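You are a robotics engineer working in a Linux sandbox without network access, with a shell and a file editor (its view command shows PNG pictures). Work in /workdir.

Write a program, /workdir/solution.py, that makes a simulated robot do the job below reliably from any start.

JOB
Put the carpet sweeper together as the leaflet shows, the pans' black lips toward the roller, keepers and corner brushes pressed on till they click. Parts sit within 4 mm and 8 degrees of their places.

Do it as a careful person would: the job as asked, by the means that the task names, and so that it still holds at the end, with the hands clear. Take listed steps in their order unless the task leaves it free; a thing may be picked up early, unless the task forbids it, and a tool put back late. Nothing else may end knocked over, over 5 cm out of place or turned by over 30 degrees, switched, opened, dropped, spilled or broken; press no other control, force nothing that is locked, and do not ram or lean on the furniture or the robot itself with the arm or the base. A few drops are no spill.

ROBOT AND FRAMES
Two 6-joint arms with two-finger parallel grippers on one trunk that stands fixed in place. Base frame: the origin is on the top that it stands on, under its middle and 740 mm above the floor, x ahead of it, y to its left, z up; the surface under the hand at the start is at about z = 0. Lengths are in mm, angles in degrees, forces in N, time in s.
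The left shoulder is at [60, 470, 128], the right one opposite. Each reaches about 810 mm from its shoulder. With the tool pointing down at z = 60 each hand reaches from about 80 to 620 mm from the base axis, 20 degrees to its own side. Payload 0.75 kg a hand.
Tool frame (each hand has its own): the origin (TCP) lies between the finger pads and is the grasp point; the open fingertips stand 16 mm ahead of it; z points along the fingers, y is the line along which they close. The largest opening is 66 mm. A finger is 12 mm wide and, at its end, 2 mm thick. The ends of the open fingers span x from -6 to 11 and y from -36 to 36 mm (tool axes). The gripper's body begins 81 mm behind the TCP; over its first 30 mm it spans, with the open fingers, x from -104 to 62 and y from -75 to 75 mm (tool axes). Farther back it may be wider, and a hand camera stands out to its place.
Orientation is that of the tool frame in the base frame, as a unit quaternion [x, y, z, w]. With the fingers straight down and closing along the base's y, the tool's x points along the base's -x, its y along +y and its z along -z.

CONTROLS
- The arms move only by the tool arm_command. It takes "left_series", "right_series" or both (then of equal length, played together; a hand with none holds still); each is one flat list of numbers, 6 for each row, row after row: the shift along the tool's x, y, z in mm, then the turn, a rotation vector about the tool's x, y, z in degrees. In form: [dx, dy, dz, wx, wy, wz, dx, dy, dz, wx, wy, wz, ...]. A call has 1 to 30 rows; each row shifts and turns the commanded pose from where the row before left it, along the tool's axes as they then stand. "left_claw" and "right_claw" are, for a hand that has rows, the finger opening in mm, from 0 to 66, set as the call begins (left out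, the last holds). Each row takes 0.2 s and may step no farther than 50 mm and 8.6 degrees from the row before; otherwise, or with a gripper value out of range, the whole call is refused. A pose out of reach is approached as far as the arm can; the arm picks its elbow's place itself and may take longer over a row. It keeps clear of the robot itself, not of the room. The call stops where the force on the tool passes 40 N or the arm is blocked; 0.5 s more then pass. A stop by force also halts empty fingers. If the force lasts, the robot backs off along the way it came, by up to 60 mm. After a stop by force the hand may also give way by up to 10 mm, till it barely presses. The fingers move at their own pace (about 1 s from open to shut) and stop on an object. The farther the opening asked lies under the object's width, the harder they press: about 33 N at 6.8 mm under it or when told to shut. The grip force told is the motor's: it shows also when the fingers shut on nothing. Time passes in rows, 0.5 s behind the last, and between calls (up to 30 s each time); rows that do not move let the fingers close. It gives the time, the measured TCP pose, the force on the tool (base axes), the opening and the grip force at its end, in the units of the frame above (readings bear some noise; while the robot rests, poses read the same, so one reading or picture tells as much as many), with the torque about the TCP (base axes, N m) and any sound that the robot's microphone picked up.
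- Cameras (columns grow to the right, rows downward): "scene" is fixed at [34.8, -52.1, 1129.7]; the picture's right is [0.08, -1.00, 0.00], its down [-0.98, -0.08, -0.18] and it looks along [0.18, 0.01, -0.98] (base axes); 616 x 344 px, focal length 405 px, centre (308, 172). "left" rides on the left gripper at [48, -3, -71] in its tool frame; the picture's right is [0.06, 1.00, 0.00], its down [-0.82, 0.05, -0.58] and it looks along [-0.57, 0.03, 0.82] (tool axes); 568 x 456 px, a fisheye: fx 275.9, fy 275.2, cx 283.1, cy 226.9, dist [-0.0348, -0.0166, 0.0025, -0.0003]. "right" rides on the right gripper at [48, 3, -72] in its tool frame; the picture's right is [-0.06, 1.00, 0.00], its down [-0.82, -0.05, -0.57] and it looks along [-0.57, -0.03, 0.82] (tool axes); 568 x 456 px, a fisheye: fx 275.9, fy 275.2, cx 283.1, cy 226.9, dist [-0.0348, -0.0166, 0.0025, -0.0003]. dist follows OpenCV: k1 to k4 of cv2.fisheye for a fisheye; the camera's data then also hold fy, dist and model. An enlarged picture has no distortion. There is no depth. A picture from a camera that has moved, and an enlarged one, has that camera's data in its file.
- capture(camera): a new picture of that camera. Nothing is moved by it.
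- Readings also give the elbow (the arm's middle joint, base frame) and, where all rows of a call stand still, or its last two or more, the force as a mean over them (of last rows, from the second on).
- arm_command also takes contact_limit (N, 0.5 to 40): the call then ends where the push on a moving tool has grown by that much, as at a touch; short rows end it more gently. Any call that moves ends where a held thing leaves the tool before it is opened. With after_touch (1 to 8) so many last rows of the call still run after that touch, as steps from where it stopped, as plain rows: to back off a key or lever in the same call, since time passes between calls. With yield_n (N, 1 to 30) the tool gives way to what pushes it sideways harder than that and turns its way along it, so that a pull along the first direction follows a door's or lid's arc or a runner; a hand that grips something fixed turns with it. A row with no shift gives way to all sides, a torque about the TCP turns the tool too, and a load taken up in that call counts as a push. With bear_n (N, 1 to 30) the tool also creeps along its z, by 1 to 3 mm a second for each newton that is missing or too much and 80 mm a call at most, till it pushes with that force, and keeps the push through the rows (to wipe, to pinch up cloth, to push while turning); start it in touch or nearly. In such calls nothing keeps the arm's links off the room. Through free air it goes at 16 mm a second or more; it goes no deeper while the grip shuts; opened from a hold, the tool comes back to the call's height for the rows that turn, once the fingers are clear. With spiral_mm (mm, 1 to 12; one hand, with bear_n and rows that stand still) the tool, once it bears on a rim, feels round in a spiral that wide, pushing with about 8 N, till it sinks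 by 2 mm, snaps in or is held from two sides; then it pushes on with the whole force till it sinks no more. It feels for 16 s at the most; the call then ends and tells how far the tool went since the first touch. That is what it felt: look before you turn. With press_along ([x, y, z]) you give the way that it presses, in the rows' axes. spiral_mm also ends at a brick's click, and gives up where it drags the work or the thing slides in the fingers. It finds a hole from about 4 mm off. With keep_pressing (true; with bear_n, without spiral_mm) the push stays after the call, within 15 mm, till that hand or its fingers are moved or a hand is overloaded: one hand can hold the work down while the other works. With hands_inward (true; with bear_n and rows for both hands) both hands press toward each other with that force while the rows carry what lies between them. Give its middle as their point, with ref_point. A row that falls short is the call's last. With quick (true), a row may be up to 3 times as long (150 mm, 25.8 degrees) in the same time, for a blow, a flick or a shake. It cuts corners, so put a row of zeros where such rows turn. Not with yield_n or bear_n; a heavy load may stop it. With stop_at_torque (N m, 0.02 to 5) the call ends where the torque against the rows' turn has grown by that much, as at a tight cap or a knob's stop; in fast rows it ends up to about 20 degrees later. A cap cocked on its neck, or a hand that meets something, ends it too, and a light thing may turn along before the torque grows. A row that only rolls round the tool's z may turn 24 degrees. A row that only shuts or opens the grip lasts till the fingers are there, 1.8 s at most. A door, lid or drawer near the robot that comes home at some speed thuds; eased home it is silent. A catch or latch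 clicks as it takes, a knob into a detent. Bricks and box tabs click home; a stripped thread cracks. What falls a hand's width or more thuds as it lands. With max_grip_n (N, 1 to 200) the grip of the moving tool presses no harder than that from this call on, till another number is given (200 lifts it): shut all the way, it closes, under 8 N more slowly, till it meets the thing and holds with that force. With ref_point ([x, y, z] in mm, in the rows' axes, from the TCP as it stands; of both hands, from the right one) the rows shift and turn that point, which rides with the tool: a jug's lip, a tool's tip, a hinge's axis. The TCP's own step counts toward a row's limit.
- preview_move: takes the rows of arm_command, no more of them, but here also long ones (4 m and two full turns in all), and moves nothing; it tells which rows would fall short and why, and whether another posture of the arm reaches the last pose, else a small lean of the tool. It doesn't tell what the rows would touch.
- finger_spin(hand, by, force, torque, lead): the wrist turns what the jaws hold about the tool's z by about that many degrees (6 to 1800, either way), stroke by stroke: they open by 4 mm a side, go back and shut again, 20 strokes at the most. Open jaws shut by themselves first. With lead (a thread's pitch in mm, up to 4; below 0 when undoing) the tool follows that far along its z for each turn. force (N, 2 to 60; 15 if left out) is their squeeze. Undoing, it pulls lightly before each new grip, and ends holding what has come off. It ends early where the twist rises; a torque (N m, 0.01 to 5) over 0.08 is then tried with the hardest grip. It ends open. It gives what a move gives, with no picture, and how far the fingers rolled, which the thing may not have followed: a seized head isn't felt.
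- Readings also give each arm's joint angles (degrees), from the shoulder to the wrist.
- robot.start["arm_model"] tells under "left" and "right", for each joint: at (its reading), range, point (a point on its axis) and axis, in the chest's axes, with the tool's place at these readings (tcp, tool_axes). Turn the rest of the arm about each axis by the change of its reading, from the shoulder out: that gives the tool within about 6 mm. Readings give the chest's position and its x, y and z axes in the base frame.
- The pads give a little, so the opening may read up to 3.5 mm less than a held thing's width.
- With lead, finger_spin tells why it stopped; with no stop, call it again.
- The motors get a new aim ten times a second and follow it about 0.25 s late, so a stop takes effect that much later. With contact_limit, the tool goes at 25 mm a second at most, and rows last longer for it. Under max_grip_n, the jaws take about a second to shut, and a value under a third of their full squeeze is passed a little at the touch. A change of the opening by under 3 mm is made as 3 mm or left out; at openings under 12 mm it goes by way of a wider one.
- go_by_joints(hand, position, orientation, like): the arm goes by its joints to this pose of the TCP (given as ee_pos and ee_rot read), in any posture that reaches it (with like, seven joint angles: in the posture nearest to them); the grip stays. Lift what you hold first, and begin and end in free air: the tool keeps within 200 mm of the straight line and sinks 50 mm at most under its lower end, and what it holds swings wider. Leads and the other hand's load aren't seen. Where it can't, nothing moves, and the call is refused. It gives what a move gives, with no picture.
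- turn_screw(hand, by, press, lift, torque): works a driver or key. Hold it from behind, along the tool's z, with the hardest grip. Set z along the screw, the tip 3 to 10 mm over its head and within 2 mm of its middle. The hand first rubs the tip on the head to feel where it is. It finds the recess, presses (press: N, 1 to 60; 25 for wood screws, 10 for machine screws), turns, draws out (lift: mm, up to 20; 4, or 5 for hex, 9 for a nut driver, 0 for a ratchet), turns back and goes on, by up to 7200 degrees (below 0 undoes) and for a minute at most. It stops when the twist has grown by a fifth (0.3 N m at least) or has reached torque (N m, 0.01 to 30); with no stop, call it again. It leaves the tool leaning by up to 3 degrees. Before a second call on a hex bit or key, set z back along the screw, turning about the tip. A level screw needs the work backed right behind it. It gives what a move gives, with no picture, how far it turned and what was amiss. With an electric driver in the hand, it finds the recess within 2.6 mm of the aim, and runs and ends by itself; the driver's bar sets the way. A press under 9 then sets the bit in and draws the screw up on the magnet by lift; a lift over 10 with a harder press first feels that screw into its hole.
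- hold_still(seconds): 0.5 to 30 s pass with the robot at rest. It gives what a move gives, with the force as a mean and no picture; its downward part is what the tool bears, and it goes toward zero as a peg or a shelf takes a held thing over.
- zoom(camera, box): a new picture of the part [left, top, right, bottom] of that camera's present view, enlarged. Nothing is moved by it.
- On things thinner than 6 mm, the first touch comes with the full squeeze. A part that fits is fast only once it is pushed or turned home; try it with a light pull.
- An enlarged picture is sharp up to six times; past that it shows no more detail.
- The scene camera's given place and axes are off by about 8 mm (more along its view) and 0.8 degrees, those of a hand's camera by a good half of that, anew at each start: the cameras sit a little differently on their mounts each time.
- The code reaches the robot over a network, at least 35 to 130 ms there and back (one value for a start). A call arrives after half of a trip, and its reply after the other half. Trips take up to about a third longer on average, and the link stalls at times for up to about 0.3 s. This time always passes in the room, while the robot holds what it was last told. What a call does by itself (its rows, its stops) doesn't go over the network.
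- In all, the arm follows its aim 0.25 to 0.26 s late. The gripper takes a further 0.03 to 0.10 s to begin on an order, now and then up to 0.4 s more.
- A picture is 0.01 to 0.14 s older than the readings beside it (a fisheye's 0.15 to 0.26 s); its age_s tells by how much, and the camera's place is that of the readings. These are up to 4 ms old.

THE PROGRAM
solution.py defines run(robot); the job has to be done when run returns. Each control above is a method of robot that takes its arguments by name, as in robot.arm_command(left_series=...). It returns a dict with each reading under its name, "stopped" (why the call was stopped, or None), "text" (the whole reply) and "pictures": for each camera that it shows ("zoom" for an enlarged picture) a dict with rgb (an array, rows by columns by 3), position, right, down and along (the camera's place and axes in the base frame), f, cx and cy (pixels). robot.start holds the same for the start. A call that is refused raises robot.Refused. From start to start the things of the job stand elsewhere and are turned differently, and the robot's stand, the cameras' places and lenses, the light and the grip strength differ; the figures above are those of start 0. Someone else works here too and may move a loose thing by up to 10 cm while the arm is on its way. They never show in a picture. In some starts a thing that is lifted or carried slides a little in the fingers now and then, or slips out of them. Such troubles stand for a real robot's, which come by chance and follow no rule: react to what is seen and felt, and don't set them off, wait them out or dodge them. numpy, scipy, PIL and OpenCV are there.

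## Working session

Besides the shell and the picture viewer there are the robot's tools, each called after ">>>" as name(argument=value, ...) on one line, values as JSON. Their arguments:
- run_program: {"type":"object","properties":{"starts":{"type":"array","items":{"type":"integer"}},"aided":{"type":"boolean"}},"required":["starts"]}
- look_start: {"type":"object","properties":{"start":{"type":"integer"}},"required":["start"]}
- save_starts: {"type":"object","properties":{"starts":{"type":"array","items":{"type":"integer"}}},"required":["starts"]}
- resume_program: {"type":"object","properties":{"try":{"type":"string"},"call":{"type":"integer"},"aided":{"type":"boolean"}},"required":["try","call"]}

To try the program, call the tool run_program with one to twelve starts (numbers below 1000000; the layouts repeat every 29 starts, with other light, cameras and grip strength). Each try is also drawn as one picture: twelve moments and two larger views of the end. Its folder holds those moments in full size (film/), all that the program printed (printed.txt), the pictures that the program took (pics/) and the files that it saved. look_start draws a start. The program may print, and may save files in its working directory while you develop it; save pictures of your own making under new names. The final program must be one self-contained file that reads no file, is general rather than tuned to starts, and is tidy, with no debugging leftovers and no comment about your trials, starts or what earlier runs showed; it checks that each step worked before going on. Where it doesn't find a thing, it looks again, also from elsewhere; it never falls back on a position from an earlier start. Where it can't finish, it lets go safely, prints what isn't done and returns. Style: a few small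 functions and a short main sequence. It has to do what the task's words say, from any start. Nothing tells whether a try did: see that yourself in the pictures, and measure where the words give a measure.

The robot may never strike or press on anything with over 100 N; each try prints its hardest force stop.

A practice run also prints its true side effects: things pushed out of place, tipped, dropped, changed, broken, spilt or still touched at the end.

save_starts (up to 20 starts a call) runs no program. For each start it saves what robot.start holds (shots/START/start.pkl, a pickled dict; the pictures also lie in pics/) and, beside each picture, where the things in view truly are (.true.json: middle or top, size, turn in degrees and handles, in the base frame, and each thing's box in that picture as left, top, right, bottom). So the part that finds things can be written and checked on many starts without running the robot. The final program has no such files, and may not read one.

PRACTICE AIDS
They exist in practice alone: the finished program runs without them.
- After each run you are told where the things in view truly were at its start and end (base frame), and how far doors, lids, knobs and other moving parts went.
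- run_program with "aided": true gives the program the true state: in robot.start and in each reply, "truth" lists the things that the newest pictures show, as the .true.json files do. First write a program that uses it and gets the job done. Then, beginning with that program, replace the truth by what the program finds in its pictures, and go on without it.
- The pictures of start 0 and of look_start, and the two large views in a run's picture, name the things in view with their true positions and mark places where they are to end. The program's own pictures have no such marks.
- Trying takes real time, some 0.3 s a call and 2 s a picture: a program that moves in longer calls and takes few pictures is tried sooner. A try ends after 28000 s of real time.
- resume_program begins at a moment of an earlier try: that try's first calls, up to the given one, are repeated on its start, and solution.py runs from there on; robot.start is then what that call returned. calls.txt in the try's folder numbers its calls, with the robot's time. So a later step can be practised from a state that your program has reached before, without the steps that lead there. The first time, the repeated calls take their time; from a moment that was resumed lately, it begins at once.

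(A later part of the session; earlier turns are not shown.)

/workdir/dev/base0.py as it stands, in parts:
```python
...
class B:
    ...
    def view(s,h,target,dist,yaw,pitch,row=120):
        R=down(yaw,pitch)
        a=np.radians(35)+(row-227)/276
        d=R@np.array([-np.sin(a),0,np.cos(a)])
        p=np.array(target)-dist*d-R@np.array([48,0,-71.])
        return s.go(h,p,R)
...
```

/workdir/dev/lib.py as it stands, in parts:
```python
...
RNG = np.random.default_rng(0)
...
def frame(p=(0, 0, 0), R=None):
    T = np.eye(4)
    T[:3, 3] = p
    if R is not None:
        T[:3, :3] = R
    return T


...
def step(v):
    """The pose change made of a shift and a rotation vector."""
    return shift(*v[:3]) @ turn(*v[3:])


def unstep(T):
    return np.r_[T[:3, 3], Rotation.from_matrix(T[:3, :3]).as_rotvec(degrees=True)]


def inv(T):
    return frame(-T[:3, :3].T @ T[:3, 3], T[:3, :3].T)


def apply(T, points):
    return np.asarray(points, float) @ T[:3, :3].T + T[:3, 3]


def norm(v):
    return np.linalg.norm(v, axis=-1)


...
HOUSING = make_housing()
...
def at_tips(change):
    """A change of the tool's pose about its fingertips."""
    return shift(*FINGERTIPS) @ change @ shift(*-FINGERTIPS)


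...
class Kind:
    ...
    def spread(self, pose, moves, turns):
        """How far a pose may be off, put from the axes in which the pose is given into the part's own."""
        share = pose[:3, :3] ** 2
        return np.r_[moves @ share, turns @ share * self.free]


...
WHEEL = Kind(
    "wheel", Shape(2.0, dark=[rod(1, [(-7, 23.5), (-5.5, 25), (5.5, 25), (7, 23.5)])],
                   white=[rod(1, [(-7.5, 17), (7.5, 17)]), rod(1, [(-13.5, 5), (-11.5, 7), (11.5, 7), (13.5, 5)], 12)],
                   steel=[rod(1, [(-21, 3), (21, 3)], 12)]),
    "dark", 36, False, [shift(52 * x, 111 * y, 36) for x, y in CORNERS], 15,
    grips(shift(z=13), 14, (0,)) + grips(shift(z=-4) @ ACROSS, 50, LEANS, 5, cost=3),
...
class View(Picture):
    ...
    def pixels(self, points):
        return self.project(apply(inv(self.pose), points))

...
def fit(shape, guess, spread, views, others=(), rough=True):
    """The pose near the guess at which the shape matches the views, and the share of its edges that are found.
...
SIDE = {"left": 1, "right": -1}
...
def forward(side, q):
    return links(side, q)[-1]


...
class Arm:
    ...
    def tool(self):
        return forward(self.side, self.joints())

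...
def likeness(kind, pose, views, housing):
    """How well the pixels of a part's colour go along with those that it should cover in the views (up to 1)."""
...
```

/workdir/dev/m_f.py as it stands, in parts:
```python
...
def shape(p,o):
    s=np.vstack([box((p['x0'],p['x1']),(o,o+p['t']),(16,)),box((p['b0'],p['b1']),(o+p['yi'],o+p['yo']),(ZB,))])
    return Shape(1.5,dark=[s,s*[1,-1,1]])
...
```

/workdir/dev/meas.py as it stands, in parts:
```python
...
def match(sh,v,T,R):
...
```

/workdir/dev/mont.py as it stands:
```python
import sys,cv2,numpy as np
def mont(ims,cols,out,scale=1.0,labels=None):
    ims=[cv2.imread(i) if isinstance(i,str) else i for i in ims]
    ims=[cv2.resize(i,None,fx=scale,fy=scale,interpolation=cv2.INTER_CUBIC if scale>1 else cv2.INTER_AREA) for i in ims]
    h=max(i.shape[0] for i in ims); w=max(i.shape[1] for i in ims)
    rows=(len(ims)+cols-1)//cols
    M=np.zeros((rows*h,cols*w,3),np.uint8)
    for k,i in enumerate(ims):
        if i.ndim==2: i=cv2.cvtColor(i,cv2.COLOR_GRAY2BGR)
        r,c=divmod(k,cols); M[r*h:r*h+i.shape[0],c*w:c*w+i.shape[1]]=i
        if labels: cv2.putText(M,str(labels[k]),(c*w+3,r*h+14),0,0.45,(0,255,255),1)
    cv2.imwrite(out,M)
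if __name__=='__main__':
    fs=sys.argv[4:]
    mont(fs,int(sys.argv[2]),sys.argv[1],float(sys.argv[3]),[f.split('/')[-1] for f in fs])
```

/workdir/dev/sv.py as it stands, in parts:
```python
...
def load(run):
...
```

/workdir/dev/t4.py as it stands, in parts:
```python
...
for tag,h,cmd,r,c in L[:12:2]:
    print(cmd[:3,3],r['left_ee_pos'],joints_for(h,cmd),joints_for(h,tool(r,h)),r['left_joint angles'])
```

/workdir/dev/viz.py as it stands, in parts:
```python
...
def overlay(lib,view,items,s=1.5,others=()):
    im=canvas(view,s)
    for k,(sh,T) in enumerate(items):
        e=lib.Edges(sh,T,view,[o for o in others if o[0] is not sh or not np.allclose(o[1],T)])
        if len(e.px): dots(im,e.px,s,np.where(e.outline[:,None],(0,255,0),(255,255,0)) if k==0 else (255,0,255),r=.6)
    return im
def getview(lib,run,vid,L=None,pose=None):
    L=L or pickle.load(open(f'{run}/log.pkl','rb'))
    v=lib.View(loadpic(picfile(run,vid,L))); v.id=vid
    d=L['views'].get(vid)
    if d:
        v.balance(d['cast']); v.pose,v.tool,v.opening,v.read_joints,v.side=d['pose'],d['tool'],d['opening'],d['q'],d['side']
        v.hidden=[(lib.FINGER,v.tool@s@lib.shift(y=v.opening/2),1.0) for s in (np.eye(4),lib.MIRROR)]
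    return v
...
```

View /workdir/start0/pics/000_scene.png

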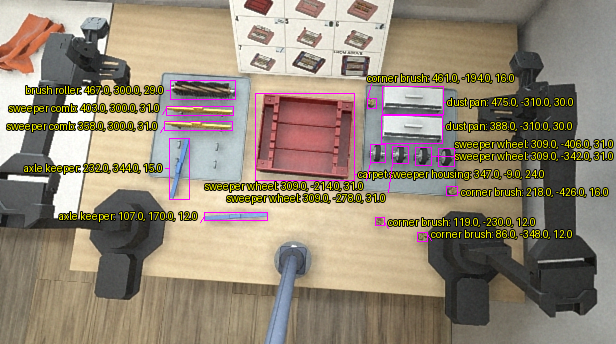

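```bash
cd /workdir/dev && cat sv.py lay.py t19.py t37.py fits.py tr.py t22.py; ls /workdir/runs | tail -30; du -sh /workdir/runs; df -h /workdir | tail -1
```

```text
# survey data loader
import lib,glob,pickle,aid,sys,time
from lib import *
from viz import *
def load(run):
    run=glob.glob('/workdir/runs/'+run.replace('_','_start'))[0]; L=pickle.load(open(run+'/log.pkl','rb'))
    n0=L.get('survey',41); ids=[v for v in L['views'] if int(v.split('_')[0])>n0][:16]
    views=[getview(lib,run,v,L) for v in ids]; last=int(ids[-1].split('_')[0])
    T=[]
    for n in sorted(L['truth'],reverse=True):
        if n<=last:
            for t in L['truth'][n]:
                if not any(t['name']==u['name'] and norm(np.subtract(t['centre'],u['centre']))<8 for u in T): T.append(t)
    H=[f for f in L['fits'] if f['shape']=='HOUSING' and f['n']<=n0][-1]
    import hooks
    ck=sorted(glob.glob(run+'/ck_*.pkl'),key=lambda f:int(f.split('_')[-1][:-4]))[0]
    class R: pass
    b=hooks.restore(R(),run.split('/')[-1],int(ck.split('_')[-1][:-4])); b.parts=[]
    h=[t for t in T if 'housing' in t['name']][0]; corr=b.housing@inv(shift(*h['centre'][:2])@turn(z=wrap(h['yaw']+90,180)))
    for t in T: t['at']=apply(corr,t['centre']); t['kind']=aid.kind_of(t)
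    return b,views,[t for t in T if t['kind']]
RUNS=['020_%d'%s for s in(0,1,5,7,11,24)]+['024_%d'%s for s in range(116,124)]+['025_%d'%s for s in(3,28,2,13,17,20,23,9)]
def mosaic(views,level):
    ch=[]
    for k in range(3):
        for v in views: v.maps['c']=v.smooth[...,2-k].copy()
        ch.append(from_above(views,'c',level))
    return np.stack(ch,-1)[::-1,::-1].clip(0,255).astype(np.uint8)
import json,glob,numpy as np,cv2
def truth(s):
    seen=[]
    for f in sorted(glob.glob(f'/workdir/shots/{s}/pics/*.true.json')):
        for t in json.load(open(f))['things']:
            if not any(t['name']==u['name'] and t['centre']==u['centre'] for u in seen): seen.append(t)
    return seen
if __name__=='__main__':
    im=np.full((800,1400,3),255,np.uint8); P=lambda x,y:(int(700-y),int(720-x))
    col={'hou':(0,0,255),'rol':(0,0,0),'com':(0,200,255),'pan':(150,150,150),'whe':(80,80,0),'kee':(255,0,0),'cor':(0,160,0)}
    for s in range(29):
        T=truth(s); 
        if len(T)!=16: print(s,len(T))
        for t in T:
            k=[k for k in col if k in t['name']][0]; c=t['centre']
            b=cv2.boxPoints(((c[0],c[1]),(t['size'][0],t['size'][1]),t['yaw']))
            cv2.polylines(im,[np.array([P(*p) for p in b])],True,col[k],1)
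            if k in('cor','kee') or k=='pan' and abs(t['yaw']+90)>3: cv2.putText(im,str(s),P(c[0],c[1]+8),0,.33,col[k],1)
    for x,y,r in((0,0,45),(60,470,100),(60,-470,100)): cv2.circle(im,P(x,y),r,(0,0,0),2)
    cv2.imwrite('/workdir/out/a.png',im)
# offline planning over all layouts
import lib,aid,time,sys
from lib import *
from lay import truth
np.set_printoptions(precision=1,suppress=True,linewidth=200)
for s in map(int,sys.argv[1:]):
    b=Bench.__new__(Bench); T=truth(s); h=[t for t in T if 'housing' in t['name']][0]; b.housing=shift(*h['centre'][:2])@turn(z=h['yaw']+90); b.parts=[]; b.back=b.housing[0,3]+150
    b.wood=np.ones((EXTENT/CELL).astype(int),bool); r=[t for t in T if 'roller' in t['name']][0]['centre']
    for y0 in (r[1]-135,r[1]-750): b.wood[int((r[0]-270+120)/2):,int((y0+740)/2):int((y0+1010)/2)]=0
    for t in T:
        k=aid.kind_of(t)
        if k: b.parts.append(Part(k,shift(*t['centre'])@turn(z={KEEPER:t['yaw'],BRUSH:0}.get(k,t['yaw']+90))))
        if k is KEEPER and t['centre'][2]<8: b.parts[-1].pose=b.parts[-1].pose@turn(y=90*(1 if s==3 else -1))
    t0=time.time(); out=[]
    for kind in KINDS:
        out.append('| '+kind.name[:2])
        for seat in range(len(kind.seats)):
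            for k in range(4):
                try: leg=plan(b,kind,seat,np.zeros((2,len(kind.grips))))
                except Setback as e: out.append('FAIL'); break
                tl=[round(np.degrees(np.arccos(-min(1,max(-1,(P@leg.grip.tool)[2,2]))))) for P in (leg.part.pose,leg.goal)]
                leg.part.pose=leg.goal; out.append(f"{leg.side[0].upper()}{tl[0] if tl[0]==tl[1] else '%d/%d'%tuple(tl)}"+('*'*(leg.grip.cost>0))+('' if leg.final else '>'))
                if leg.final: leg.part.seat=seat; break
    print(s,' '.join(out).replace('> ','>'),round(time.time()-t0))
# dropped poses
import sys; sys.argv=['']
src=open('t19.py').read().replace("for s in map(int,sys.argv[1:]):","for s in (0,13,23):").replace("    t0=time.time(); out=[]","""    for k,R,xy in ((COMB,turn(y=90),(200,200)),(BRUSH,turn(x=90),(170,-130)),(WHEEL,turn(x=56),(160,-200)),(PAN,turn(),None),(ROLLER,turn(),None)):
        if xy: b.of(k)[0].pose=shift(*xy)@turn(z=RNG.uniform(0,360))@k.rests[1]
    t0=time.time(); out=[]""")
exec(src)
# usage: fits.py RUN n1 n2 ... [-s scale] [-c cols] : overlays of the fits made right after those call numbers (a:b for a range)
import lib,sys,glob
from lib import *
from viz import *
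def shape_of(n): return getattr(lib,n) if n=='HOUSING' else getattr(lib,n).shape if n else None
def view_of(run,L,rec):
    vid,pose,tool,op,cast=rec; v=getview(lib,run,vid,L); v.pose=pose; return v
if __name__=='__main__':
    a=sys.argv[1:]; s=1.;c=3;crop=300
    for k in('-s','-c','-h'):
        if k in a:
            i=a.index(k); val=float(a[i+1]); del a[i:i+2]
            if k=='-s': s=val
            elif k=='-h': crop=int(val)
            else: c=int(val)
    run=glob.glob('/workdir/runs/'+a[0].replace('_','_start') if '_' in a[0] else '/workdir/runs/'+a[0]+'*')[0]; L=pickle.load(open(run+'/log.pkl','rb')); ims=[];lab=[]
    ns=[n for x in a[1:] for n in(range(int(x.split(':')[0]),int(x.split(':')[1])+1) if ':' in x else [int(x)])]
    for n in ns:
        fs=[f for f in L['fits'] if f['n']==n and f['shape']]
        if not fs:
            for vid in [v for v in L['views'] if int(v.split('_')[0])==n]: ims.append(canvas(getview(lib,run,vid,L),s)[:int(crop*s)]); lab.append(vid)
            continue
        v=view_of(run,L,fs[-1]['views'][-1]); fs=fs[-3:]
        ims.append(overlay(lib,v,[(shape_of(f['shape']),f['pose']) for f in sorted(fs,key=lambda f:f['shape']=='HOUSING')],s,[(shape_of(f['shape']),f['pose'],1) for f in fs[-2:]])[:int(crop*s)]); lab.append(f"{n} "+' '.join(f"{f['shape'][:3]} {f['share']:.2f}" for f in fs))
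    mont(ims,c,'/workdir/out/a.png',1,lab)
# tr.py RUN name a b : true pose of the named parts in the housing's frame, when it changes
import pickle,sys,numpy as np
from lib import *
np.set_printoptions(precision=1,suppress=True,linewidth=200)
run,name=sys.argv[1:3]; a,b=map(int,sys.argv[3:5])
L=pickle.load(open(f"/workdir/runs/{run.replace('_','_start')}/log.pkl",'rb'))
H=None;last=None
for n,T in sorted(L['truth'].items()):
    for t in T:
        if 'housing' in t['name']: H=shift(*t['centre'][:2])@turn(z=wrap(t['yaw']+90,180))
    if a<=n<=b:
        s=[(apply(inv(H),t['centre']).round(1).tolist(),round(float(t['yaw']-heading(H[:2,0]))),t['tilt'],t['foot_top_z']) for t in T if name in t['name']]
        s=[x for x in s if len(sys.argv)>5 or norm(np.array(x[0][:2]))<170]
        if s!=last and s: print(n,s); last=s
import pickle,sys,numpy as np
from lib import *
np.set_printoptions(precision=1,suppress=True,linewidth=200)
run,a,b=sys.argv[1],*map(int,sys.argv[2:4])
L=pickle.load(open(f"/workdir/runs/{run.replace('_','_start')}/log.pkl",'rb'))
for c in L['calls']:
    r=c[3]
    if a<=c[0]<=b and 'time' in r:
        h='right' if r['right_ee_pos'][2]<r['left_ee_pos'][2] else 'left'
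        T=frame(r[h+'_ee_pos'],Rotation.from_quat(r[h+'_ee_rot']).as_matrix()); T=forward(h,joints_for(h,T)+L['arms'][h][0])
        print(c[0],c[1][:3],h[0],{k:v for k,v in c[2].items() if k not in('position','orientation','press_along','hand')},r['time'],apply(T,FINGERTIPS),r[h+'_force'],r[h+'_opening'],r.get('heard') or '',(r['stopped'] or '')[:20])
018_start1
019_start0
019_start1
019_start28
019_start7
020_start0
020_start1
020_start11
020_start24
020_start5
020_start7
021_start1
022_start0
023_start0
024_start116
024_start117
024_start118
024_start119
024_start120
024_start121
024_start122
024_start123
025_start13
025_start17
025_start2
025_start20
025_start23
025_start28
025_start3
025_start9
2.1G	/workdir/runs
/dev/vda        252G  3.7G   78G   5% /
```

```bash
cd /workdir/dev && export OMP_NUM_THREADS=1 OPENBLAS_NUM_THREADS=1 && cat > t44.py <<'E'
import pickle,sys,glob,json,numpy as np
from lib import *
np.set_printoptions(precision=2,suppress=True,linewidth=200)
for run in sys.argv[1:]:
  run='/workdir/runs/'+run.replace('_','_start'); L=pickle.load(open(run+'/log.pkl','rb')); C={c[0]:c for c in L['calls']}
  for h in SIDE:
    D=[];Rr=[]
    for c in L['calls']:
        r=c[3]
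        if h+'_ee_pos' in r:
            q=np.delete(r[h+'_joint angles'],2); T=frame(r[h+'_ee_pos'],Rotation.from_quat(r[h+'_ee_rot']).as_matrix()); F=forward(h,q)
            if norm(T[:3,3]-[300,470*SIDE[h],240])>50: D.append(T[:3,3]-F[:3,3]); Rr.append(unstep(T@inv(F))[3:])
    print(run[-8:],h,np.mean(D,0),np.std(D,0),np.mean(Rr,0),np.std(Rr,0), r['chest position'] if 'chest position' in r else '')
E
python3 t44.py 025_9 025_13 025_2 025_17; python3 t43.py 025_9 025_13 025_2 025_17
```

```text
5_start9 left [   0.05 -776.19   -0.04] [  0.27 221.52   0.31] [  1.92   0.01 -99.59] [ 11.44   0.11 100.14] 
5_start9 right [ 0.03 -0.02 -0.03] [0.27 0.24 0.3 ] [-0.01  0.   -0.04] [0.07 0.07 0.06] 
_start13 left [   0.04 -858.99   -0.1 ] [  0.33 306.25   0.31] [-3.4  -0.03 31.41] [ 18.27   0.09 152.79] [-0.1, 0.0, 127.8]
_start13 right [ 0.01  0.03 -0.05] [0.25 0.23 0.3 ] [-0.01  0.   -0.05] [0.07 0.07 0.06] [-0.1, 0.0, 127.8]
5_start2 left [   0.04 -547.17   -0.05] [  0.24 160.17   0.28] [  8.94  -0.   -19.86] [10.33  0.08 75.44] 
5_start2 right [ 0.04  0.05 -0.03] [0.25 0.22 0.27] [ 0.   -0.01 -0.05] [0.07 0.07 0.06] 
_start17 left [   0.03 -677.02   -0.03] [  0.3  332.19   0.26] [ -4.09  -0.03 107.63] [ 13.69   0.09 107.84] 
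_start17 right [ 0.05  0.04 -0.  ] [0.23 0.24 0.29] [ 0.    0.   -0.04] [0.06 0.07 0.06] 
5_start9 left [ 47.5   -2.82 -71.62   1.18   0.54  -0.07   0.12] [0.16 0.24 0.37 0.43] 95
5_start9 right [ 47.55   2.85 -71.59  -0.32   1.14  -0.8   -0.13] [0.2  0.26 0.33 0.43] 79
_start13 left [ 47.46  -2.85 -71.52  -1.3   -0.18  -0.05  -0.09] [0.2  0.28 0.37 0.41] 38
_start13 right [ 47.5    2.81 -71.71  -0.07  -1.16  -0.94   0.01] [0.18 0.26 0.32 0.42] 108
5_start2 left [ 47.53  -2.86 -71.53  -1.12  -0.76  -0.01  -0.15] [0.19 0.26 0.31 0.41] 85
5_start2 right [ 47.51   2.84 -71.66   0.49  -1.1   -0.94   0.12] [0.19 0.26 0.38 0.48] 110
_start17 left [ 47.48  -2.84 -71.56  -0.34   1.18  -0.06  -0.1 ] [0.18 0.25 0.31 0.43] 52
_start17 right [ 47.51   2.84 -71.5   -1.02  -0.08  -0.68  -0.02] [0.16 0.26 0.34 0.42] 141
```

```bash
cd /workdir/dev && export OMP_NUM_THREADS=1 OPENBLAS_NUM_THREADS=1 && cat sl.py; python3 sl.py 020 | tail -20; python3 sl.py 025 | tail -30; python3 tr.py 025_3 roller 70 110 all | head -30
```

```text
# sl.py RUNPREFIX... : jumps of the held part in the tool's axes (true state)
import pickle,sys,glob,numpy as np,aid
from lib import *
np.set_printoptions(precision=0,suppress=True,linewidth=200)
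for run in sorted(sum((glob.glob(f'/workdir/runs/{p}*/log.pkl') for p in sys.argv[1:]),[])):
    L=pickle.load(open(run,'rb')); st={}; out=[]; cnt=0
    f=[f for f in L['fits'] if f['shape']=='HOUSING' and f['n']<=75][-1]['pose']; t=[t for n in range(75) for t in L['truth'].get(n,[]) if 'housing' in t['name']][-1]
    corr=shift(*f[:2,3])@turn(z=heading(f[:2,0]))@inv(shift(*t['centre'][:2])@turn(z=wrap(t['yaw']+90,180)))
    for n in L['truth']: L['truth'][n]=[dict(t,centre=apply(corr,t['centre'])) for t in L['truth'][n]]
    for n,name,args,r in L['calls']:
        if 'time' not in r or n not in L['truth'] or name=='capture': continue
        for h in SIDE:
            T=frame(r[h+'_ee_pos'],Rotation.from_quat(r[h+'_ee_rot']).as_matrix()); T=forward(h,joints_for(h,T)+L['arms'][h][0])
            c=args.get(h+'_claw'); P=[t for t in L['truth'][n] if aid.kind_of(t)]
            if c==0 and r[h+'_opening']>2 and h not in st and P:
                t=min(P,key=lambda t:norm(t['centre']-apply(T,FINGERTIPS))); st[h]=[t['name'],apply(inv(T),t['centre']),t['tilt'],n]; cnt+=1
            elif c and h in st: del st[h]
            elif h in st:
                Q=[t for t in P if t['name']==st[h][0]]
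                if Q:
                    t=min(Q,key=lambda t:norm(apply(inv(T),t['centre'])-st[h][1])); p=apply(inv(T),t['centre']); d=p-st[h][1]
                    if norm(d)>5.5 and (norm(d)<60 or r[h+'_opening']<2): out.append(f"{n}(+{n-st[h][3]}) {t['name'].split()[-1] if 'roller' not in t['name'] else 'roller'} {d} tilt {st[h][2]}>{t['tilt']} op {r[h+'_opening']} {r.get('heard') or ''}")
                    if norm(d)<60: st[h][1:3]=p,t['tilt']
                    if r[h+'_opening']<2: del st[h]
    print(run.split('/')[-2],cnt,'grips'); [print('    ',o) for o in out[:12]]
020_start24 18 grips
     90(+2) roller [ 3. -6.  1.] tilt 12>14 op 40.6 
     128(+2) roller [-23.  16.   0.] tilt 14>14 op 38.9 
     171(+2) roller [ 23. -17.   1.] tilt 11>11 op 37.9 
     264(+2) roller [ 25. -16.   0.] tilt 12>12 op 39.4 
     293(+2) comb [-5.  5.  5.] tilt 1>0 op 3.6 
     322(+2) comb [ 23. -17.   1.] tilt 2>1 op 3.8 
     348(+2) comb [-23.  18.   1.] tilt 0>0 op 3.8 
     408(+2) comb [-2.  6. -2.] tilt 0>1 op 3.8 
     527(+2) brush [ 2. 14. -4.] tilt 1>2 op 19.9 
     587(+2) brush [-18. -23.  -4.] tilt 0>31 op 20.6 
     588(+3) brush [ 2. 23. -2.] tilt 31>0 op 20.6 
020_start5 5 grips
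     89(+2) roller [-5. -8.  1.] tilt 11>11 op 41.1 
     117(+2) comb [6. 7. 2.] tilt 1>0 op 3.9 
     201(+2) comb [7. 8. 2.] tilt 0>0 op 3.9 
020_start7 3 grips
     84(+2) roller [ -3. -11.   1.] tilt 12>12 op 40.8 
     85(+3) roller [-8.  1.  0.] tilt 12>12 op 40.8 
     114(+2) comb [12.  8.  2.] tilt 1>2 op 4.0 
025_start13 16 grips
     84(+2) roller [-3. -7.  2.] tilt 11>11 op 40.7 
     103(+2) roller [-6.  2.  1.] tilt 15>15 op 40.5 
     126(+2) comb [5. 2. 4.] tilt 1>12 op 4.0 
     155(+2) comb [4. 4. 5.] tilt 1>0 op 4.0 
025_start17 14 grips
     562(+4) brush [ 3.  1. -5.] tilt 2>0 op 19.2 
     656(+5) brush [-1.  0. -6.] tilt 2>1 op 19.9 
025_start2 33 grips
     252(+2) pan [-0. -0.  6.] tilt 0>1 op 6.9 
     686(+2) brush [-8.  7. 68.] tilt 7>60 op 0.0 pop
     889(+2) brush [-5. -2.  0.] tilt 9>10 op 21.0 
     892(+5) brush [-64. -18. 152.] tilt 10>4 op 0.0 thud
     1770(+65) pan [-2. -1.  6.] tilt 3>4 op 6.9 
     2143(+83) pan [-3. -0.  5.] tilt 3>4 op 6.9 
025_start20 14 grips
025_start23 15 grips
025_start28 16 grips
025_start3 18 grips
     85(+2) roller [31. -2. 24.] tilt 10>168 op 38.3 
     191(+108) roller [  2.   2. -17.] tilt 162>157 op 40.6 
     306(+8) roller [ -1.  -0. -15.] tilt 138>137 op 35.0 
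     310(+12) roller [ 7.  0. 15.] tilt 137>132 op 38.9 
     318(+20) roller [ -3.  -1. -12.] tilt 133>135 op 36.3 
     857(+2) wheel [-12.  23. 107.] tilt 12>44 op 0.0 thud
025_start9 17 grips
70 [([154.7, 296.3, 29.0], -93, 11, [4.0, 54.0])]
83 [([157.7, 296.2, 29.0], -93, 11, [4.0, 54.0])]
84 [([157.8, 297.2, 71.0], -93, 10, [46.0, 97.0])]
85 [([-0.4, 31.1, 78.0], 89, 168, [38.0, 119.0])]
87 [([2.7, 32.9, 49.0], 89, 162, [0.0, 99.0])]
89 [([2.7, 31.9, 49.0], 89, 162, [0.0, 99.0])]
91 [([2.6, 30.9, 49.0], 89, 162, [0.0, 99.0])]
92 [([2.6, 30.9, 49.0], 89, 162, [0.0, 98.0])]
94 [([2.6, 29.9, 49.0], 89, 162, [0.0, 98.0])]
95 [([1.6, 30.0, 49.0], 89, 163, [0.0, 98.0])]
97 [([2.6, 29.9, 49.0], 89, 163, [0.0, 98.0])]
98 [([1.6, 30.0, 49.0], 89, 163, [0.0, 98.0])]
102 [([1.5, 29.0, 49.0], 89, 163, [0.0, 97.0])]
105 [([1.5, 29.0, 48.0], 89, 163, [0.0, 97.0])]
106 [([0.5, 29.0, 48.0], 89, 163, [0.0, 97.0])]
```

```bash
cd /workdir/runs && python3 - <<'E'
import glob,re,numpy as np,collections
np.set_printoptions(precision=1,suppress=True,linewidth=200)
D=collections.defaultdict(list)
for f in glob.glob('02[05]_*/out.txt'):
    for l in open(f):
        m=re.match(r'  left (.*) \d \[(.*)\]',l)
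        if m: D[m[1]].append(np.array(m[2].split(),float))
for k,v in D.items():
    v=np.array(v); print(k,len(v)); 
    for p in (1,10,50,90,99): print('  ',p,np.percentile(v,p,axis=0))
E
```

```text
roller 25
   1 [-0.7 -1.9 -2.4 -1.8 -0.9 -1.6]
   10 [-0.4 -1.5 -1.5 -1.3 -0.2 -1. ]
   50 [ 0.5  0.5  0.7  0.1  0.  -0.5]
   90 [1.3 1.4 4.  2.8 0.4 0.6]
   99 [4.4 2.5 5.3 3.6 0.5 1.3]
comb 36
   1 [-0.5 -9.  -2.6 -5.6 -2.1 -0.9]
   10 [-0.3 -2.3 -1.8 -0.8 -1.1 -0.1]
   50 [ 0.  -0.2 -1.   0.1 -0.2  0. ]
   90 [0.5 1.  0.1 0.3 0.4 0.1]
   99 [2.5 1.5 5.5 1.1 1.4 0.2]
pan 33
   1 [-2.6 -1.7 -0.5 -1.9 -0.6 -0.4]
   10 [-1.7 -1.1 -0.1 -0.3 -0.5 -0.3]
   50 [-0.7  0.4  0.3  0.  -0.1 -0.1]
   90 [0.4 1.4 0.8 0.2 0.5 0.4]
   99 [  0.9   1.5  26.1   0.4   0.6 119.4]
corner brush 84
   1 [ -7.5  -2.3  -4.3 -12.9 -10.6  -4.7]
   10 [-1.  -0.9 -2.1 -1.6 -1.1 -0.4]
   50 [-0.1 -0.1 -0.3 -0.2  0.   0.1]
   90 [0.5 0.7 1.3 1.  2.3 0.6]
   99 [ 0.8  8.7  2.1 13.1 17.3  3.3]
wheel 61
   1 [-1.  -2.3 -1.8 -1.8 -0.6 -1.1]
   10 [-0.7 -1.6 -1.3 -1.4 -0.3 -0.5]
   50 [-0.3 -0.9 -0.1 -0.2  0.2  0. ]
   90 [0.4 0.8 1.  0.8 0.6 0.7]
   99 [0.7 1.6 2.  1.5 1.7 1.5]
keeper 4
   1 [-0.7 -0.5 -1.5 -0.3  0.2  0. ]
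   10 [-0.6 -0.3 -1.3 -0.2  0.4  0. ]
   50 [-0.3  0.1 -0.  -0.1  1.1  0.2]
   90 [0.  0.4 0.8 0.6 1.4 0.4]
   99 [0.1 0.5 0.9 0.9 1.5 0.4]
```

```bash
cd /workdir/dev && export OMP_NUM_THREADS=1 OPENBLAS_NUM_THREADS=1 && head -60 ../runs/025_start3/out.txt; grep -n "^wheel" ../runs/025_start3/out.txt | head -30; awk '/^wheel . 8[0-9][0-9]/{f=1} f' ../runs/025_start3/out.txt | head -70
```

```text
moved 0.06904336085911282 14
cal [0.9 0.8 0.7 0.6 0.4 0.8 1.1 0.3 0.6 0.9 1.3 1.  1.2 1.2]
  housing 0.94 [-0.5 -0.4  0.   0.1  0.   0. ]
 spot roller 0.84 [468.0, 300.0, 25.0]
 spot comb 0.72 [403.0, 300.0, 29.0]
 spot comb 0.81 [359.0, 299.0, 31.0]
 spot pan 0.63 [393.0, -312.0, 30.0]
 spot pan 0.73 [479.0, -312.0, 30.0]
 spot corner brush 0.63 [136.0, -224.0, 15.0]
 spot corner brush 0.66 [359.0, -518.0, 14.0]
 spot corner brush 0.56 [141.0, -41.0, 15.0]
 spot corner brush 0.71 [175.0, -394.0, 14.0]
 spot wheel 0.51 [311.0, -281.0, 30.0]
 spot wheel 0.57 [312.0, -346.0, 30.0]
 spot wheel 0.05 [452.0, -613.0, 29.0]
 spot wheel 0.64 [311.0, -216.0, 30.0]
 spot wheel 0.59 [311.0, -409.0, 30.0]
 spot keeper 0.83 [217.0, 345.0, 15.0]
 spot keeper 0.68 [314.0, 140.0, 6.0]
roller 0 73
 plan left 5 cost 0.5 0.8 0.0 to [330.  -6.  38.   0.   0.   3.]
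  part 0.88 0.67 [ 2.2 -1.3  0.1 -0.1 -0.  -0.9]
  part 0.78 0.57 [ 0.7  0.5 -1.9 -0.  -0.   0.5]
  part 0.72 0.62 [ 1.  -0.   0.4  0.1 -0.   0.5]
  grip 39.6 26.9 [ 0.1  0.1 -0.1 -0.2 -0.2 -0.1]
  held 0.47 [ 0.   0.4 -0.1  0.1 -0.  -0.2] 38.3
  held 0.62 [-0.2  2.1 -3.9 -6.2  0.   1.2] 38.3
  housing 0.92 [ 1.1  0.1 -0.   0.  -0.  -0. ]
  held 0.44 [-0.   0.3  0.2  0.1 -0.   0.1] 37.0
  held 0.4 [ 0.  -1.3 -0.6  6.7 -0.   0.2] 37.0
  housing 0.87 [-0.2 -0.1  0.5 -0.1 -0.  -0. ]
  hover [ 0.3 -3.  22.2 -1.  -0.5 -0. ]
  touch [-0.3, 0.8, 7.5]
  down [ 0.2 -3.2 22.2 -1.  -0.5 -0. ] [-0.3, 0.8, 7.5]
  held 0.44 [-0.   0.3  0.2  0.5 -0.   0.1] 37.0
  held 0.37 [ 0.1  4.4 -6.3 15.5  0.  -1.5] 37.0
  housing 0.86 [ 0.1  0.2 -0.1  0.   0.  -0. ]
  seat [ 1.2 -4.9 22.7 -1.1 -0.4 -0. ]
  held 0.45 [-0.   0.3  0.2  0.4  0.   0.1] 37.0
  held 0.41 [ 0.   0.3 -1.1  3.7 -0.   0.2] 37.0
  housing 0.9 [ 0.1 -0.1  0.   0.  -0.   0. ]
  hover [-1.6 -3.8 21.5 -1.1 -0.5 -0.1]
  touch [0.2, 1.0, 5.8]
  down [-1.7 -4.5 21.7 -1.2 -0.6 -0.3] [0.2, 1.0, 5.8]
  held 0.48 [-0.1  0.5  0.1  0.3  0.   0.3] 37.0
  held 0.49 [-0.   0.5 -0.3  7.8 -0.   0.9] 37.0
  housing 0.87 [ 0.   0.1 -0.  -0.  -0.  -0. ]
  seat [-0.7 -5.7 21.7  6.6 -0.5  0.7]
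  held 0.52 [ 0.  -0.4  0.   0.2 -0.  -0. ] 37.0
  held 0.47 [ -0.3  -6.3   1.3 -14.4   0.   -2.5] 37.0
  housing 0.87 [-0.1 -0.1 -0.1  0.1  0.1 -0. ]
  hover [-0.9 -4.  17.7 -0.7 -0.3 -0.4]
  touch [0.7, 1.6, 7.1]
  down [-0.9 -4.  17.6 -0.5 -0.1 -0.4] [0.7, 1.6, 7.1]
  held 0.47 [ 0.1 -0.4 -0.2 -0.7 -0.  -0.2] 37.3
  held 0.45 [-0.1  4.8 -5.6 15.9 -0.   1.4] 37.3
  housing 0.89 [ 0.2  0.5  0.  -0.1 -0.   0. ]
  seat [ 0.1 -6.1 17.8 -0.4 -0.1 -0.4]
  held 0.43 [ 0.1 -0.5 -0.2 -0.7 -0.  -0.1] 37.0
  held 0.36 [ 0.  -2.9 -4.9 14.8  0.  -0.4] 37.0
445:wheel 0 699
464:wheel 1 724
473:wheel 1 740
492:wheel 2 768
534:wheel 3 827
543:wheel 3 845
551:wheel: stopped in row 17 (left hand): the held thing left the tool; the commanded pose is now the measured one; trying again
552:wheel 3 861
557:wheel 3 896
560:wheel: the wheel is not where it was; trying again
561:wheel 3 899
566:wheel 3 936
570:wheel: the wheel has been moved; trying again
571:wheel 3 944
576:wheel 3 979
579:wheel: the wheel is not where it was; trying again
580:wheel 3 982
586:wheel 3 1017
589:wheel: the wheel is not where it was; trying again
590:wheel 3 1020
wheel 3 827
 plan right 0 cost 0.3 0.4 4.6 to [109.  34.  25.   0.   0. -30.]
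  part 0.64 0.74 [ 0.4  1.3 -0.  -0.2  0.   0.4]
  part 0.7 0.78 [ 0.1  0.1  0.1 -0.1 -0.   0.1]
  part 0.71 0.75 [ 0.   0.3  0.3 -0.2  0.   0.1]
  grip 14.2 26.9 [ 0.5  0.  -0.3 -0.4 -0.   0. ]
  held 0.77 [ 0.1  0.1  0.3 -0.3  0.  -0. ] 14.2
  down [ 0.1  1.6  0.2  0.1 -0.1  0.1] [0.1, -3.9, 4.5]
  part 0.71 0.93 [ 0.1 -0.2 -0.2 -0.1  0.   0.1]
wheel 3 845
 plan left 0 cost 0.3 0.3 0.0 to [273. 105.  38.   0.   0.   3.]
  part 0.79 0.92 [ 0.2 -1.4  0.1 -0.1  0.  -0. ]
  part 0.83 0.94 [-0.3 -0.5 -1.5  0.   0.  -0.3]
  part 0.78 0.93 [0.3 0.5 1.1 0.1 0.  0.1]
  grip 14.2 27.4 [-0.3 -0.  -0.4  0.  -0.   0. ]
  HEARD thud
  setback stopped in row 17 (left hand): the held thing left the tool; the commanded pose is now the measured one
wheel: stopped in row 17 (left hand): the held thing left the tool; the commanded pose is now the measured one; trying again
wheel 3 861
  housing 0.94 [ 0.1 -0.7 -0.3 -0.1 -0.1  0. ]
 spot wheel 0.36 [260.0, 178.0, 22.0]
 spot keeper 0.87 [212.0, 346.0, 15.0]
 spot keeper 0.64 [314.0, 141.0, 7.0]
wheel 3 896
 plan left 4 cost 4.1 5.4 4.6 to [137. -13.  25.   0.   0.  60.]
  part 0.39 0.63 [ 0.5  2.7 -0.5 -0.  -0.  -0.1]
wheel: the wheel is not where it was; trying again
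wheel 3 899
  housing 0.93 [ 0.2 -0.3 -0.1 -0.1 -0.1 -0. ]
 spot wheel 0.5 [259.0, 179.0, 22.0]
 spot keeper 0.87 [212.0, 346.0, 15.0]
 spot keeper 0.54 [313.0, 139.0, 9.0]
wheel 3 936
 plan left 15 cost 4.5 5.4 4.6 to [124.  20.  25.   0.   0.  90.]
  part 0.53 0.67 [ 2.2  2.3 -2.8 -0.2  0.  -0.6]
  part 0.39 0.71 [-0.1 -2.3  0.6 -0.1  0.  -0.1]
wheel: the wheel has been moved; trying again
wheel 3 944
  housing 0.95 [ 0.2  0.3 -0.3 -0.  -0.  -0. ]
 spot wheel 0.44 [259.0, 179.0, 23.0]
 spot keeper 0.82 [212.0, 346.0, 15.0]
 spot keeper 0.65 [313.0, 140.0, 7.0]
wheel 3 979
 plan left 3 cost 3.5 6.8 4.6 to [125.   3.  25.   0.   0.  90.]
  part 0.47 0.68 [ 0.   1.2  1.2 -0.1  0.   0.5]
wheel: the wheel is not where it was; trying again
wheel 3 982
  housing 0.85 [-0.  -0.3  0.5  0.1  0.1  0.1]
 spot wheel 0.04 [544.0, -634.0, 22.0]
 spot wheel 0.5 [260.0, 180.0, 23.0]
 spot keeper 0.88 [212.0, 345.0, 15.0]
 spot keeper 0.63 [313.0, 141.0, 8.0]
wheel 3 1017
 plan left 14 cost 3.5 6.8 4.6 to [122.  -2.  25.   0.   0. 150.]
  part 0.5 0.74 [-0.6  0.7 -1.  -0.2 -0.  -0.2]
wheel: the wheel is not where it was; trying again
wheel 3 1020
Traceback (most recent call last):
  File "solution.py", line 9, in run
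    assemble(bench); bench.use(None)
    ~~~~~~~~^^^^^^^
  File "/workdir/dev/lib.py", line 1478, in assemble
    fill_seat(bench, kind, seat)
    ~~~~~~~~~^^^^^^^^^^^^^^^^^^^
  File "/workdir/dev/lib.py", line 1460, in fill_seat
    raise GiveUp(f"a {kind.name} was not found")
lib.GiveUp: a wheel was not found
```

```bash
cd /workdir/dev && export OMP_NUM_THREADS=1 OPENBLAS_NUM_THREADS=1 && cat viz.py; python3 fits.py 025_3 82:88 -c 2 -s 1.2
```

```text
import cv2,numpy as np,pickle,json,os
from mont import mont
np.set_printoptions(precision=2,suppress=True,linewidth=200)
def loadpic(f):
    j=json.load(open(f.replace('.png','.json'))); j['rgb']=cv2.imread(f)[...,::-1].copy(); return j
def canvas(view,s=2):
    return cv2.resize(view.rgb[...,::-1],None,fx=s,fy=s,interpolation=cv2.INTER_CUBIC)
def dots(im,px,s=2,col=(0,255,0),r=1):
    for i,(u,v) in enumerate(px):
        if abs(u)<5000 and abs(v)<5000:
            c=col if isinstance(col,tuple) else tuple(int(x) for x in col[i])
            cv2.circle(im,(int(((u+.5)*s-.5)*16),int(((v+.5)*s-.5)*16)),int(r*16),c,-1,cv2.LINE_AA,4)
    return im
def overlay(lib,view,items,s=1.5,others=()):
    im=canvas(view,s)
    for k,(sh,T) in enumerate(items):
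        e=lib.Edges(sh,T,view,[o for o in others if o[0] is not sh or not np.allclose(o[1],T)])
        if len(e.px): dots(im,e.px,s,np.where(e.outline[:,None],(0,255,0),(255,255,0)) if k==0 else (255,0,255),r=.6)
    return im
def getview(lib,run,vid,L=None,pose=None):
    L=L or pickle.load(open(f'{run}/log.pkl','rb'))
    v=lib.View(loadpic(picfile(run,vid,L))); v.id=vid
    d=L['views'].get(vid)
    if d:
        v.balance(d['cast']); v.pose,v.tool,v.opening,v.read_joints,v.side=d['pose'],d['tool'],d['opening'],d['q'],d['side']
        v.hidden=[(lib.FINGER,v.tool@s@lib.shift(y=v.opening/2),1.0) for s in (np.eye(4),lib.MIRROR)]
    return v
def picfile(run,vid,L):
    import glob
    if vid.startswith('000'): return f'{run}/pics/{vid}.png'
    fs=sorted((f for f in glob.glob(run+'/pics/*.png') if not os.path.basename(f).startswith('000')),key=lambda f:int(os.path.basename(f).split('_')[0]))
    ns=[c[0] for c in L['calls'] if c[1] in('capture','zoom')]
    return fs[len(fs)-len(ns)+ns.index(int(vid.split('_')[0]))]
```

View /workdir/out/a.png

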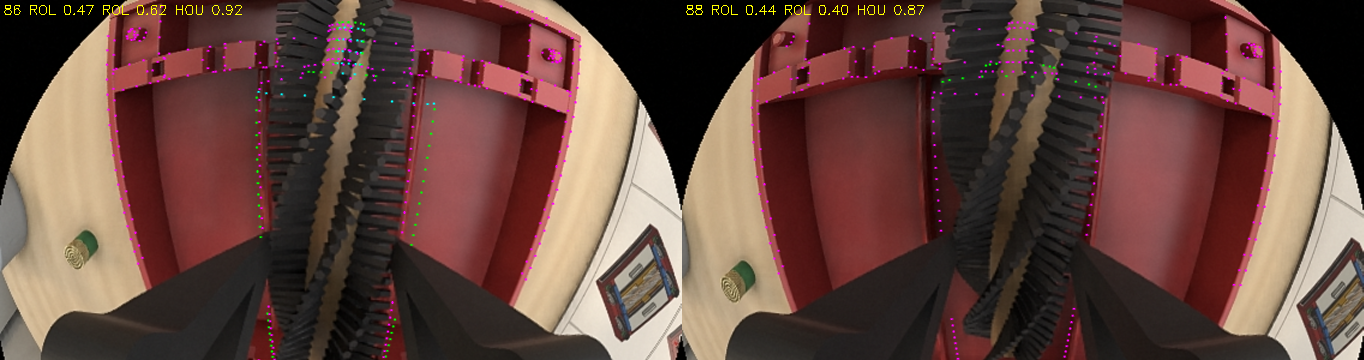

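```bash
cd /workdir/dev && export OMP_NUM_THREADS=1 OPENBLAS_NUM_THREADS=1 && cat > t45.py <<'E'
import lib,sys,glob
from lib import *
from viz import *
run='/workdir/runs/025_start3'; L=pickle.load(open(run+'/log.pkl','rb')); ims=[];lab=[]
for f in L['fits']:
    if f['shape']=='WHEEL' and f['n']>890 and len(f['views'])==1:
        v=getview(lib,run,f['views'][0][0],L); c=v.pixels([f['pose'][:3,3]])[0].astype(int); s=3
        im=overlay(lib,v,[(WHEEL.shape,f['pose'])],s); im=cv2.copyMakeBorder(im,300,300,300,300,0)
        ims.append(im[c[1]*s+120:c[1]*s+480,c[0]*s+120:c[0]*s+480]); lab.append(f"{f['n']} {f['share']:.2f}")
        print(f['n'],f['pose'][:3,3],f['pose'][:3,1])
print([t for t in L['truth'][f['n']] if 'wheel' in t['name']])
mont(ims,4,'/workdir/out/a.png',1,lab)
E
python3 t45.py
```

```text
899 [259.93 180.12  24.03] [-0.01  0.56  0.83]
939 [258.19 183.49  22.48] [-0.32  0.48  0.82]
941 [259.17 182.01  20.93] [-0.32  0.48  0.82]
982 [259.56 178.59  25.03] [-0.35  0.43  0.83]
1017 [ 550.43 -634.53   29.11] [0.01 1.   0.  ]
1017 [ 541.52 -626.3    24.62] [-0.19  0.52  0.83]
1017 [ 543.88 -633.91   22.1 ] [ 0.19 -0.53  0.83]
1020 [258.76 180.85  23.18] [-0.2   0.53  0.82]
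[{'name': 'sweeper wheel', 'centre': [282.0, -116.0, 36.0], 'size': [42.0, 50.0, 50.0], 'yaw': -87.0, 'tilt': 11, 'foot_top_z': [7.0, 65.0]}, {'name': 'sweeper wheel', 'centre': [385.0, -111.0, 36.0], 'size': [42.0, 50.0, 50.0], 'yaw': 93.0, 'tilt': 11, 'foot_top_z': [7.0, 65.0]}, {'name': 'sweeper wheel', 'centre': [257.0, 182.0, 27.0], 'size': [42.0, 50.0, 50.0], 'yaw': -61.0, 'tilt': 44, 'foot_top_z': [-11.0, 64.0]}, {'name': 'sweeper wheel', 'centre': [375.0, 112.0, 36.0], 'size': [42.0, 50.0, 50.0], 'yaw': 93.0, 'tilt': 34, 'foot_top_z': [1.0, 71.0]}]
```

View /workdir/out/a.png

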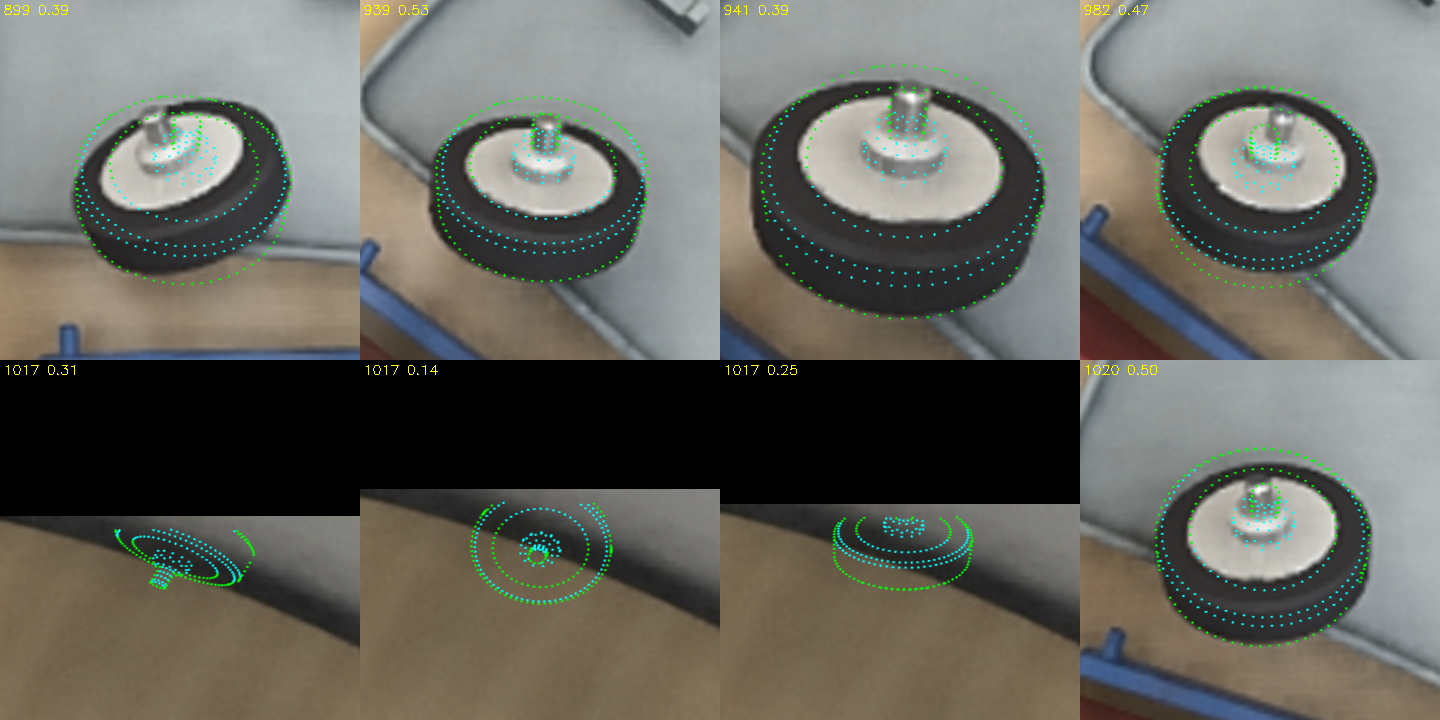

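```bash
cd /workdir/dev && export OMP_NUM_THREADS=1 OPENBLAS_NUM_THREADS=1 && cat > t46.py <<'E'
# in-hand escalation test: logged in-hand views with shifted guesses
import lib,sys,glob,time
from lib import *
from viz import *
LEVELS=(((1,.3,1),(.7,1,.4),False),((5,.3,5),(2,10,2),True),((18,.3,12),(3,18,3),True))
def trial(kind,guess,view,H):
    held=inv(view.tool)@guess; out=[]
    for m,t,r in LEVELS:
        P,s=fit(kind.shape,guess,kind.spread(held,m,t),[view],[(HOUSING,H,.3)],r); out.append((P,s,likeness(kind,P,[view],H)))
    return out
R=[]
for run in sys.argv[2:]:
    run='/workdir/runs/'+run.replace('_','_start'); L=pickle.load(open(run+'/log.pkl','rb')); F=L['fits']; cnt=collections.Counter()
    for i,f in enumerate(F):
        if f['shape'] in('ROLLER','COMB','PAN','BRUSH','WHEEL','KEEPER') and len(f['views'])==1 and abs(min(f['spread'][:3])-.3)<.1 and max(f['spread'][:3])<1.1:
            cnt[f['shape']]+=1
            if cnt[f['shape']]>6 : continue
            kind=getattr(lib,f['shape']); v=getview(lib,run,f['views'][0][0],L); H=[g for g in F if g['shape']=='HOUSING' and g['n']<=f['n']][-1]['pose']
            T=[g for g in F if g['n']==f['n'] and g['shape']==f['shape']][-1]['pose']
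            for k in range(3):
                d=[0,0,0] if k==0 else RNG.uniform(-1,1,3)*[25 if kind.long else 8,10,15]
                g=v.tool@at_tips(step([d[0],0,d[1],0,d[2],0]))@inv(v.tool)@T
                R.append((run[-8:],f['n'],f['shape'],k,d,[(norm(np.abs(apply(P,kind.shape.p)-apply(T,kind.shape.p))).mean() if not kind.round_about else norm(P[:3,3]-T[:3,3])+(45 if kind.long else 10)*norm(np.cross(P[:3,kind.round_about],T[:3,kind.round_about])),s,l) for P,s,l in trial(kind,g,v,H)]))
pickle.dump(R,open(f'/workdir/out/h{sys.argv[1]}.pkl','wb'))
E
(python3 t46.py 0 025_13 025_20 025_17 & python3 t46.py 1 025_23 025_28 025_9; wait); cat > t47.py <<'E'
import pickle,numpy as np
np.set_printoptions(precision=2,suppress=True,linewidth=200)
R=sum((pickle.load(open(f'/workdir/out/h{i}.pkl','rb')) for i in (0,1)),[])
for sh in ('ROLLER','COMB','PAN','BRUSH','WHEEL','KEEPER'):
    a=np.array([r[5] for r in R if r[2]==sh and r[3]==0]); b=np.array([r[5] for r in R if r[2]==sh and r[3]])
    if not len(a): continue
    print(sh,len(a),'true: share',np.percentile(a[:,0,1],[0,10,50]),'like',np.percentile(a[:,0,2],[0,10,50]))
    w=b[:,0,0]>5; print('   stale: share',np.percentile(b[w,0,1],[50,90,100]),'like',np.percentile(b[w,0,2],[50,90,100]), 'found by level',(b[:,:,0]<3).mean(0))
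    for m in (.03,.06,.1):
        def pick(x):
            best=x[0]
            for y in x[1:]:
                if y[1]*y[2]>best[1]*best[2]+m: best=y
            return best
        print('   margin',m,'true kept',np.mean([pick(x)[0]<3 for x in a]).round(2),np.max([pick(x)[0] for x in a]).round(1),'slid found',np.mean([pick(x)[0]<3 for x in b]).round(2),np.mean([pick(x)[0]<6 for x in b]).round(2))
E
python3 t47.py
```

```text
ROLLER 19 true: share [0.63 0.65 0.72] like [0.48 0.53 0.61]
   stale: share [0.61 0.71 0.86] like [0.29 0.5  0.69] found by level [0.   0.05 0.11]
   margin 0.03 true kept 0.63 16.6 slid found 0.11 0.37
   margin 0.06 true kept 0.79 6.4 slid found 0.08 0.37
   margin 0.1 true kept 0.95 6.4 slid found 0.08 0.32
COMB 36 true: share [0.5  0.95 0.99] like [0.66 0.71 0.76]
   stale: share [0.84 0.95 0.99] like [0.69 0.78 0.82] found by level [0.   0.22 0.42]
   margin 0.03 true kept 0.89 9.4 slid found 0.4 0.53
   margin 0.06 true kept 0.97 9.4 slid found 0.39 0.53
   margin 0.1 true kept 0.97 3.4 slid found 0.26 0.39
PAN 36 true: share [0.74 0.81 0.95] like [0.51 0.55 0.69]
   stale: share [0.28 0.72 0.86] like [0.62 0.69 0.76] found by level [0.01 0.33 0.62]
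   margin 0.03 true kept 1.0 2.1 slid found 0.64 0.65
   margin 0.06 true kept 1.0 2.1 slid found 0.6 0.64
   margin 0.1 true kept 1.0 2.1 slid found 0.53 0.57
BRUSH 30 true: share [0.8  0.83 0.88] like [0.62 0.7  0.75]
   stale: share [0.51 0.63 0.88] like [0.36 0.67 0.86] found by level [0.12 0.8  0.75]
   margin 0.03 true kept 1.0 1.8 slid found 0.8 0.97
   margin 0.06 true kept 1.0 1.8 slid found 0.8 0.95
   margin 0.1 true kept 1.0 1.8 slid found 0.78 0.93
WHEEL 30 true: share [0.63 0.67 0.75] like [0.73 0.79 0.88]
   stale: share [0.51 0.58 0.65] like [0.65 0.76 0.79] found by level [0.22 1.   1.  ]
   margin 0.03 true kept 1.0 0.3 slid found 1.0 1.0
   margin 0.06 true kept 1.0 0.3 slid found 1.0 1.0
   margin 0.1 true kept 1.0 0.3 slid found 1.0 1.0
KEEPER 6 true: share [0.92 0.92 0.93] like [0.79 0.8  0.82]
   stale: share [0.58 0.78 0.8 ] like [0.64 0.8  0.81] found by level [0.   0.58 0.67]
   margin 0.03 true kept 1.0 1.0 slid found 0.67 0.75
   margin 0.06 true kept 1.0 1.0 slid found 0.75 0.75
   margin 0.1 true kept 1.0 1.0 slid found 0.75 0.75
```

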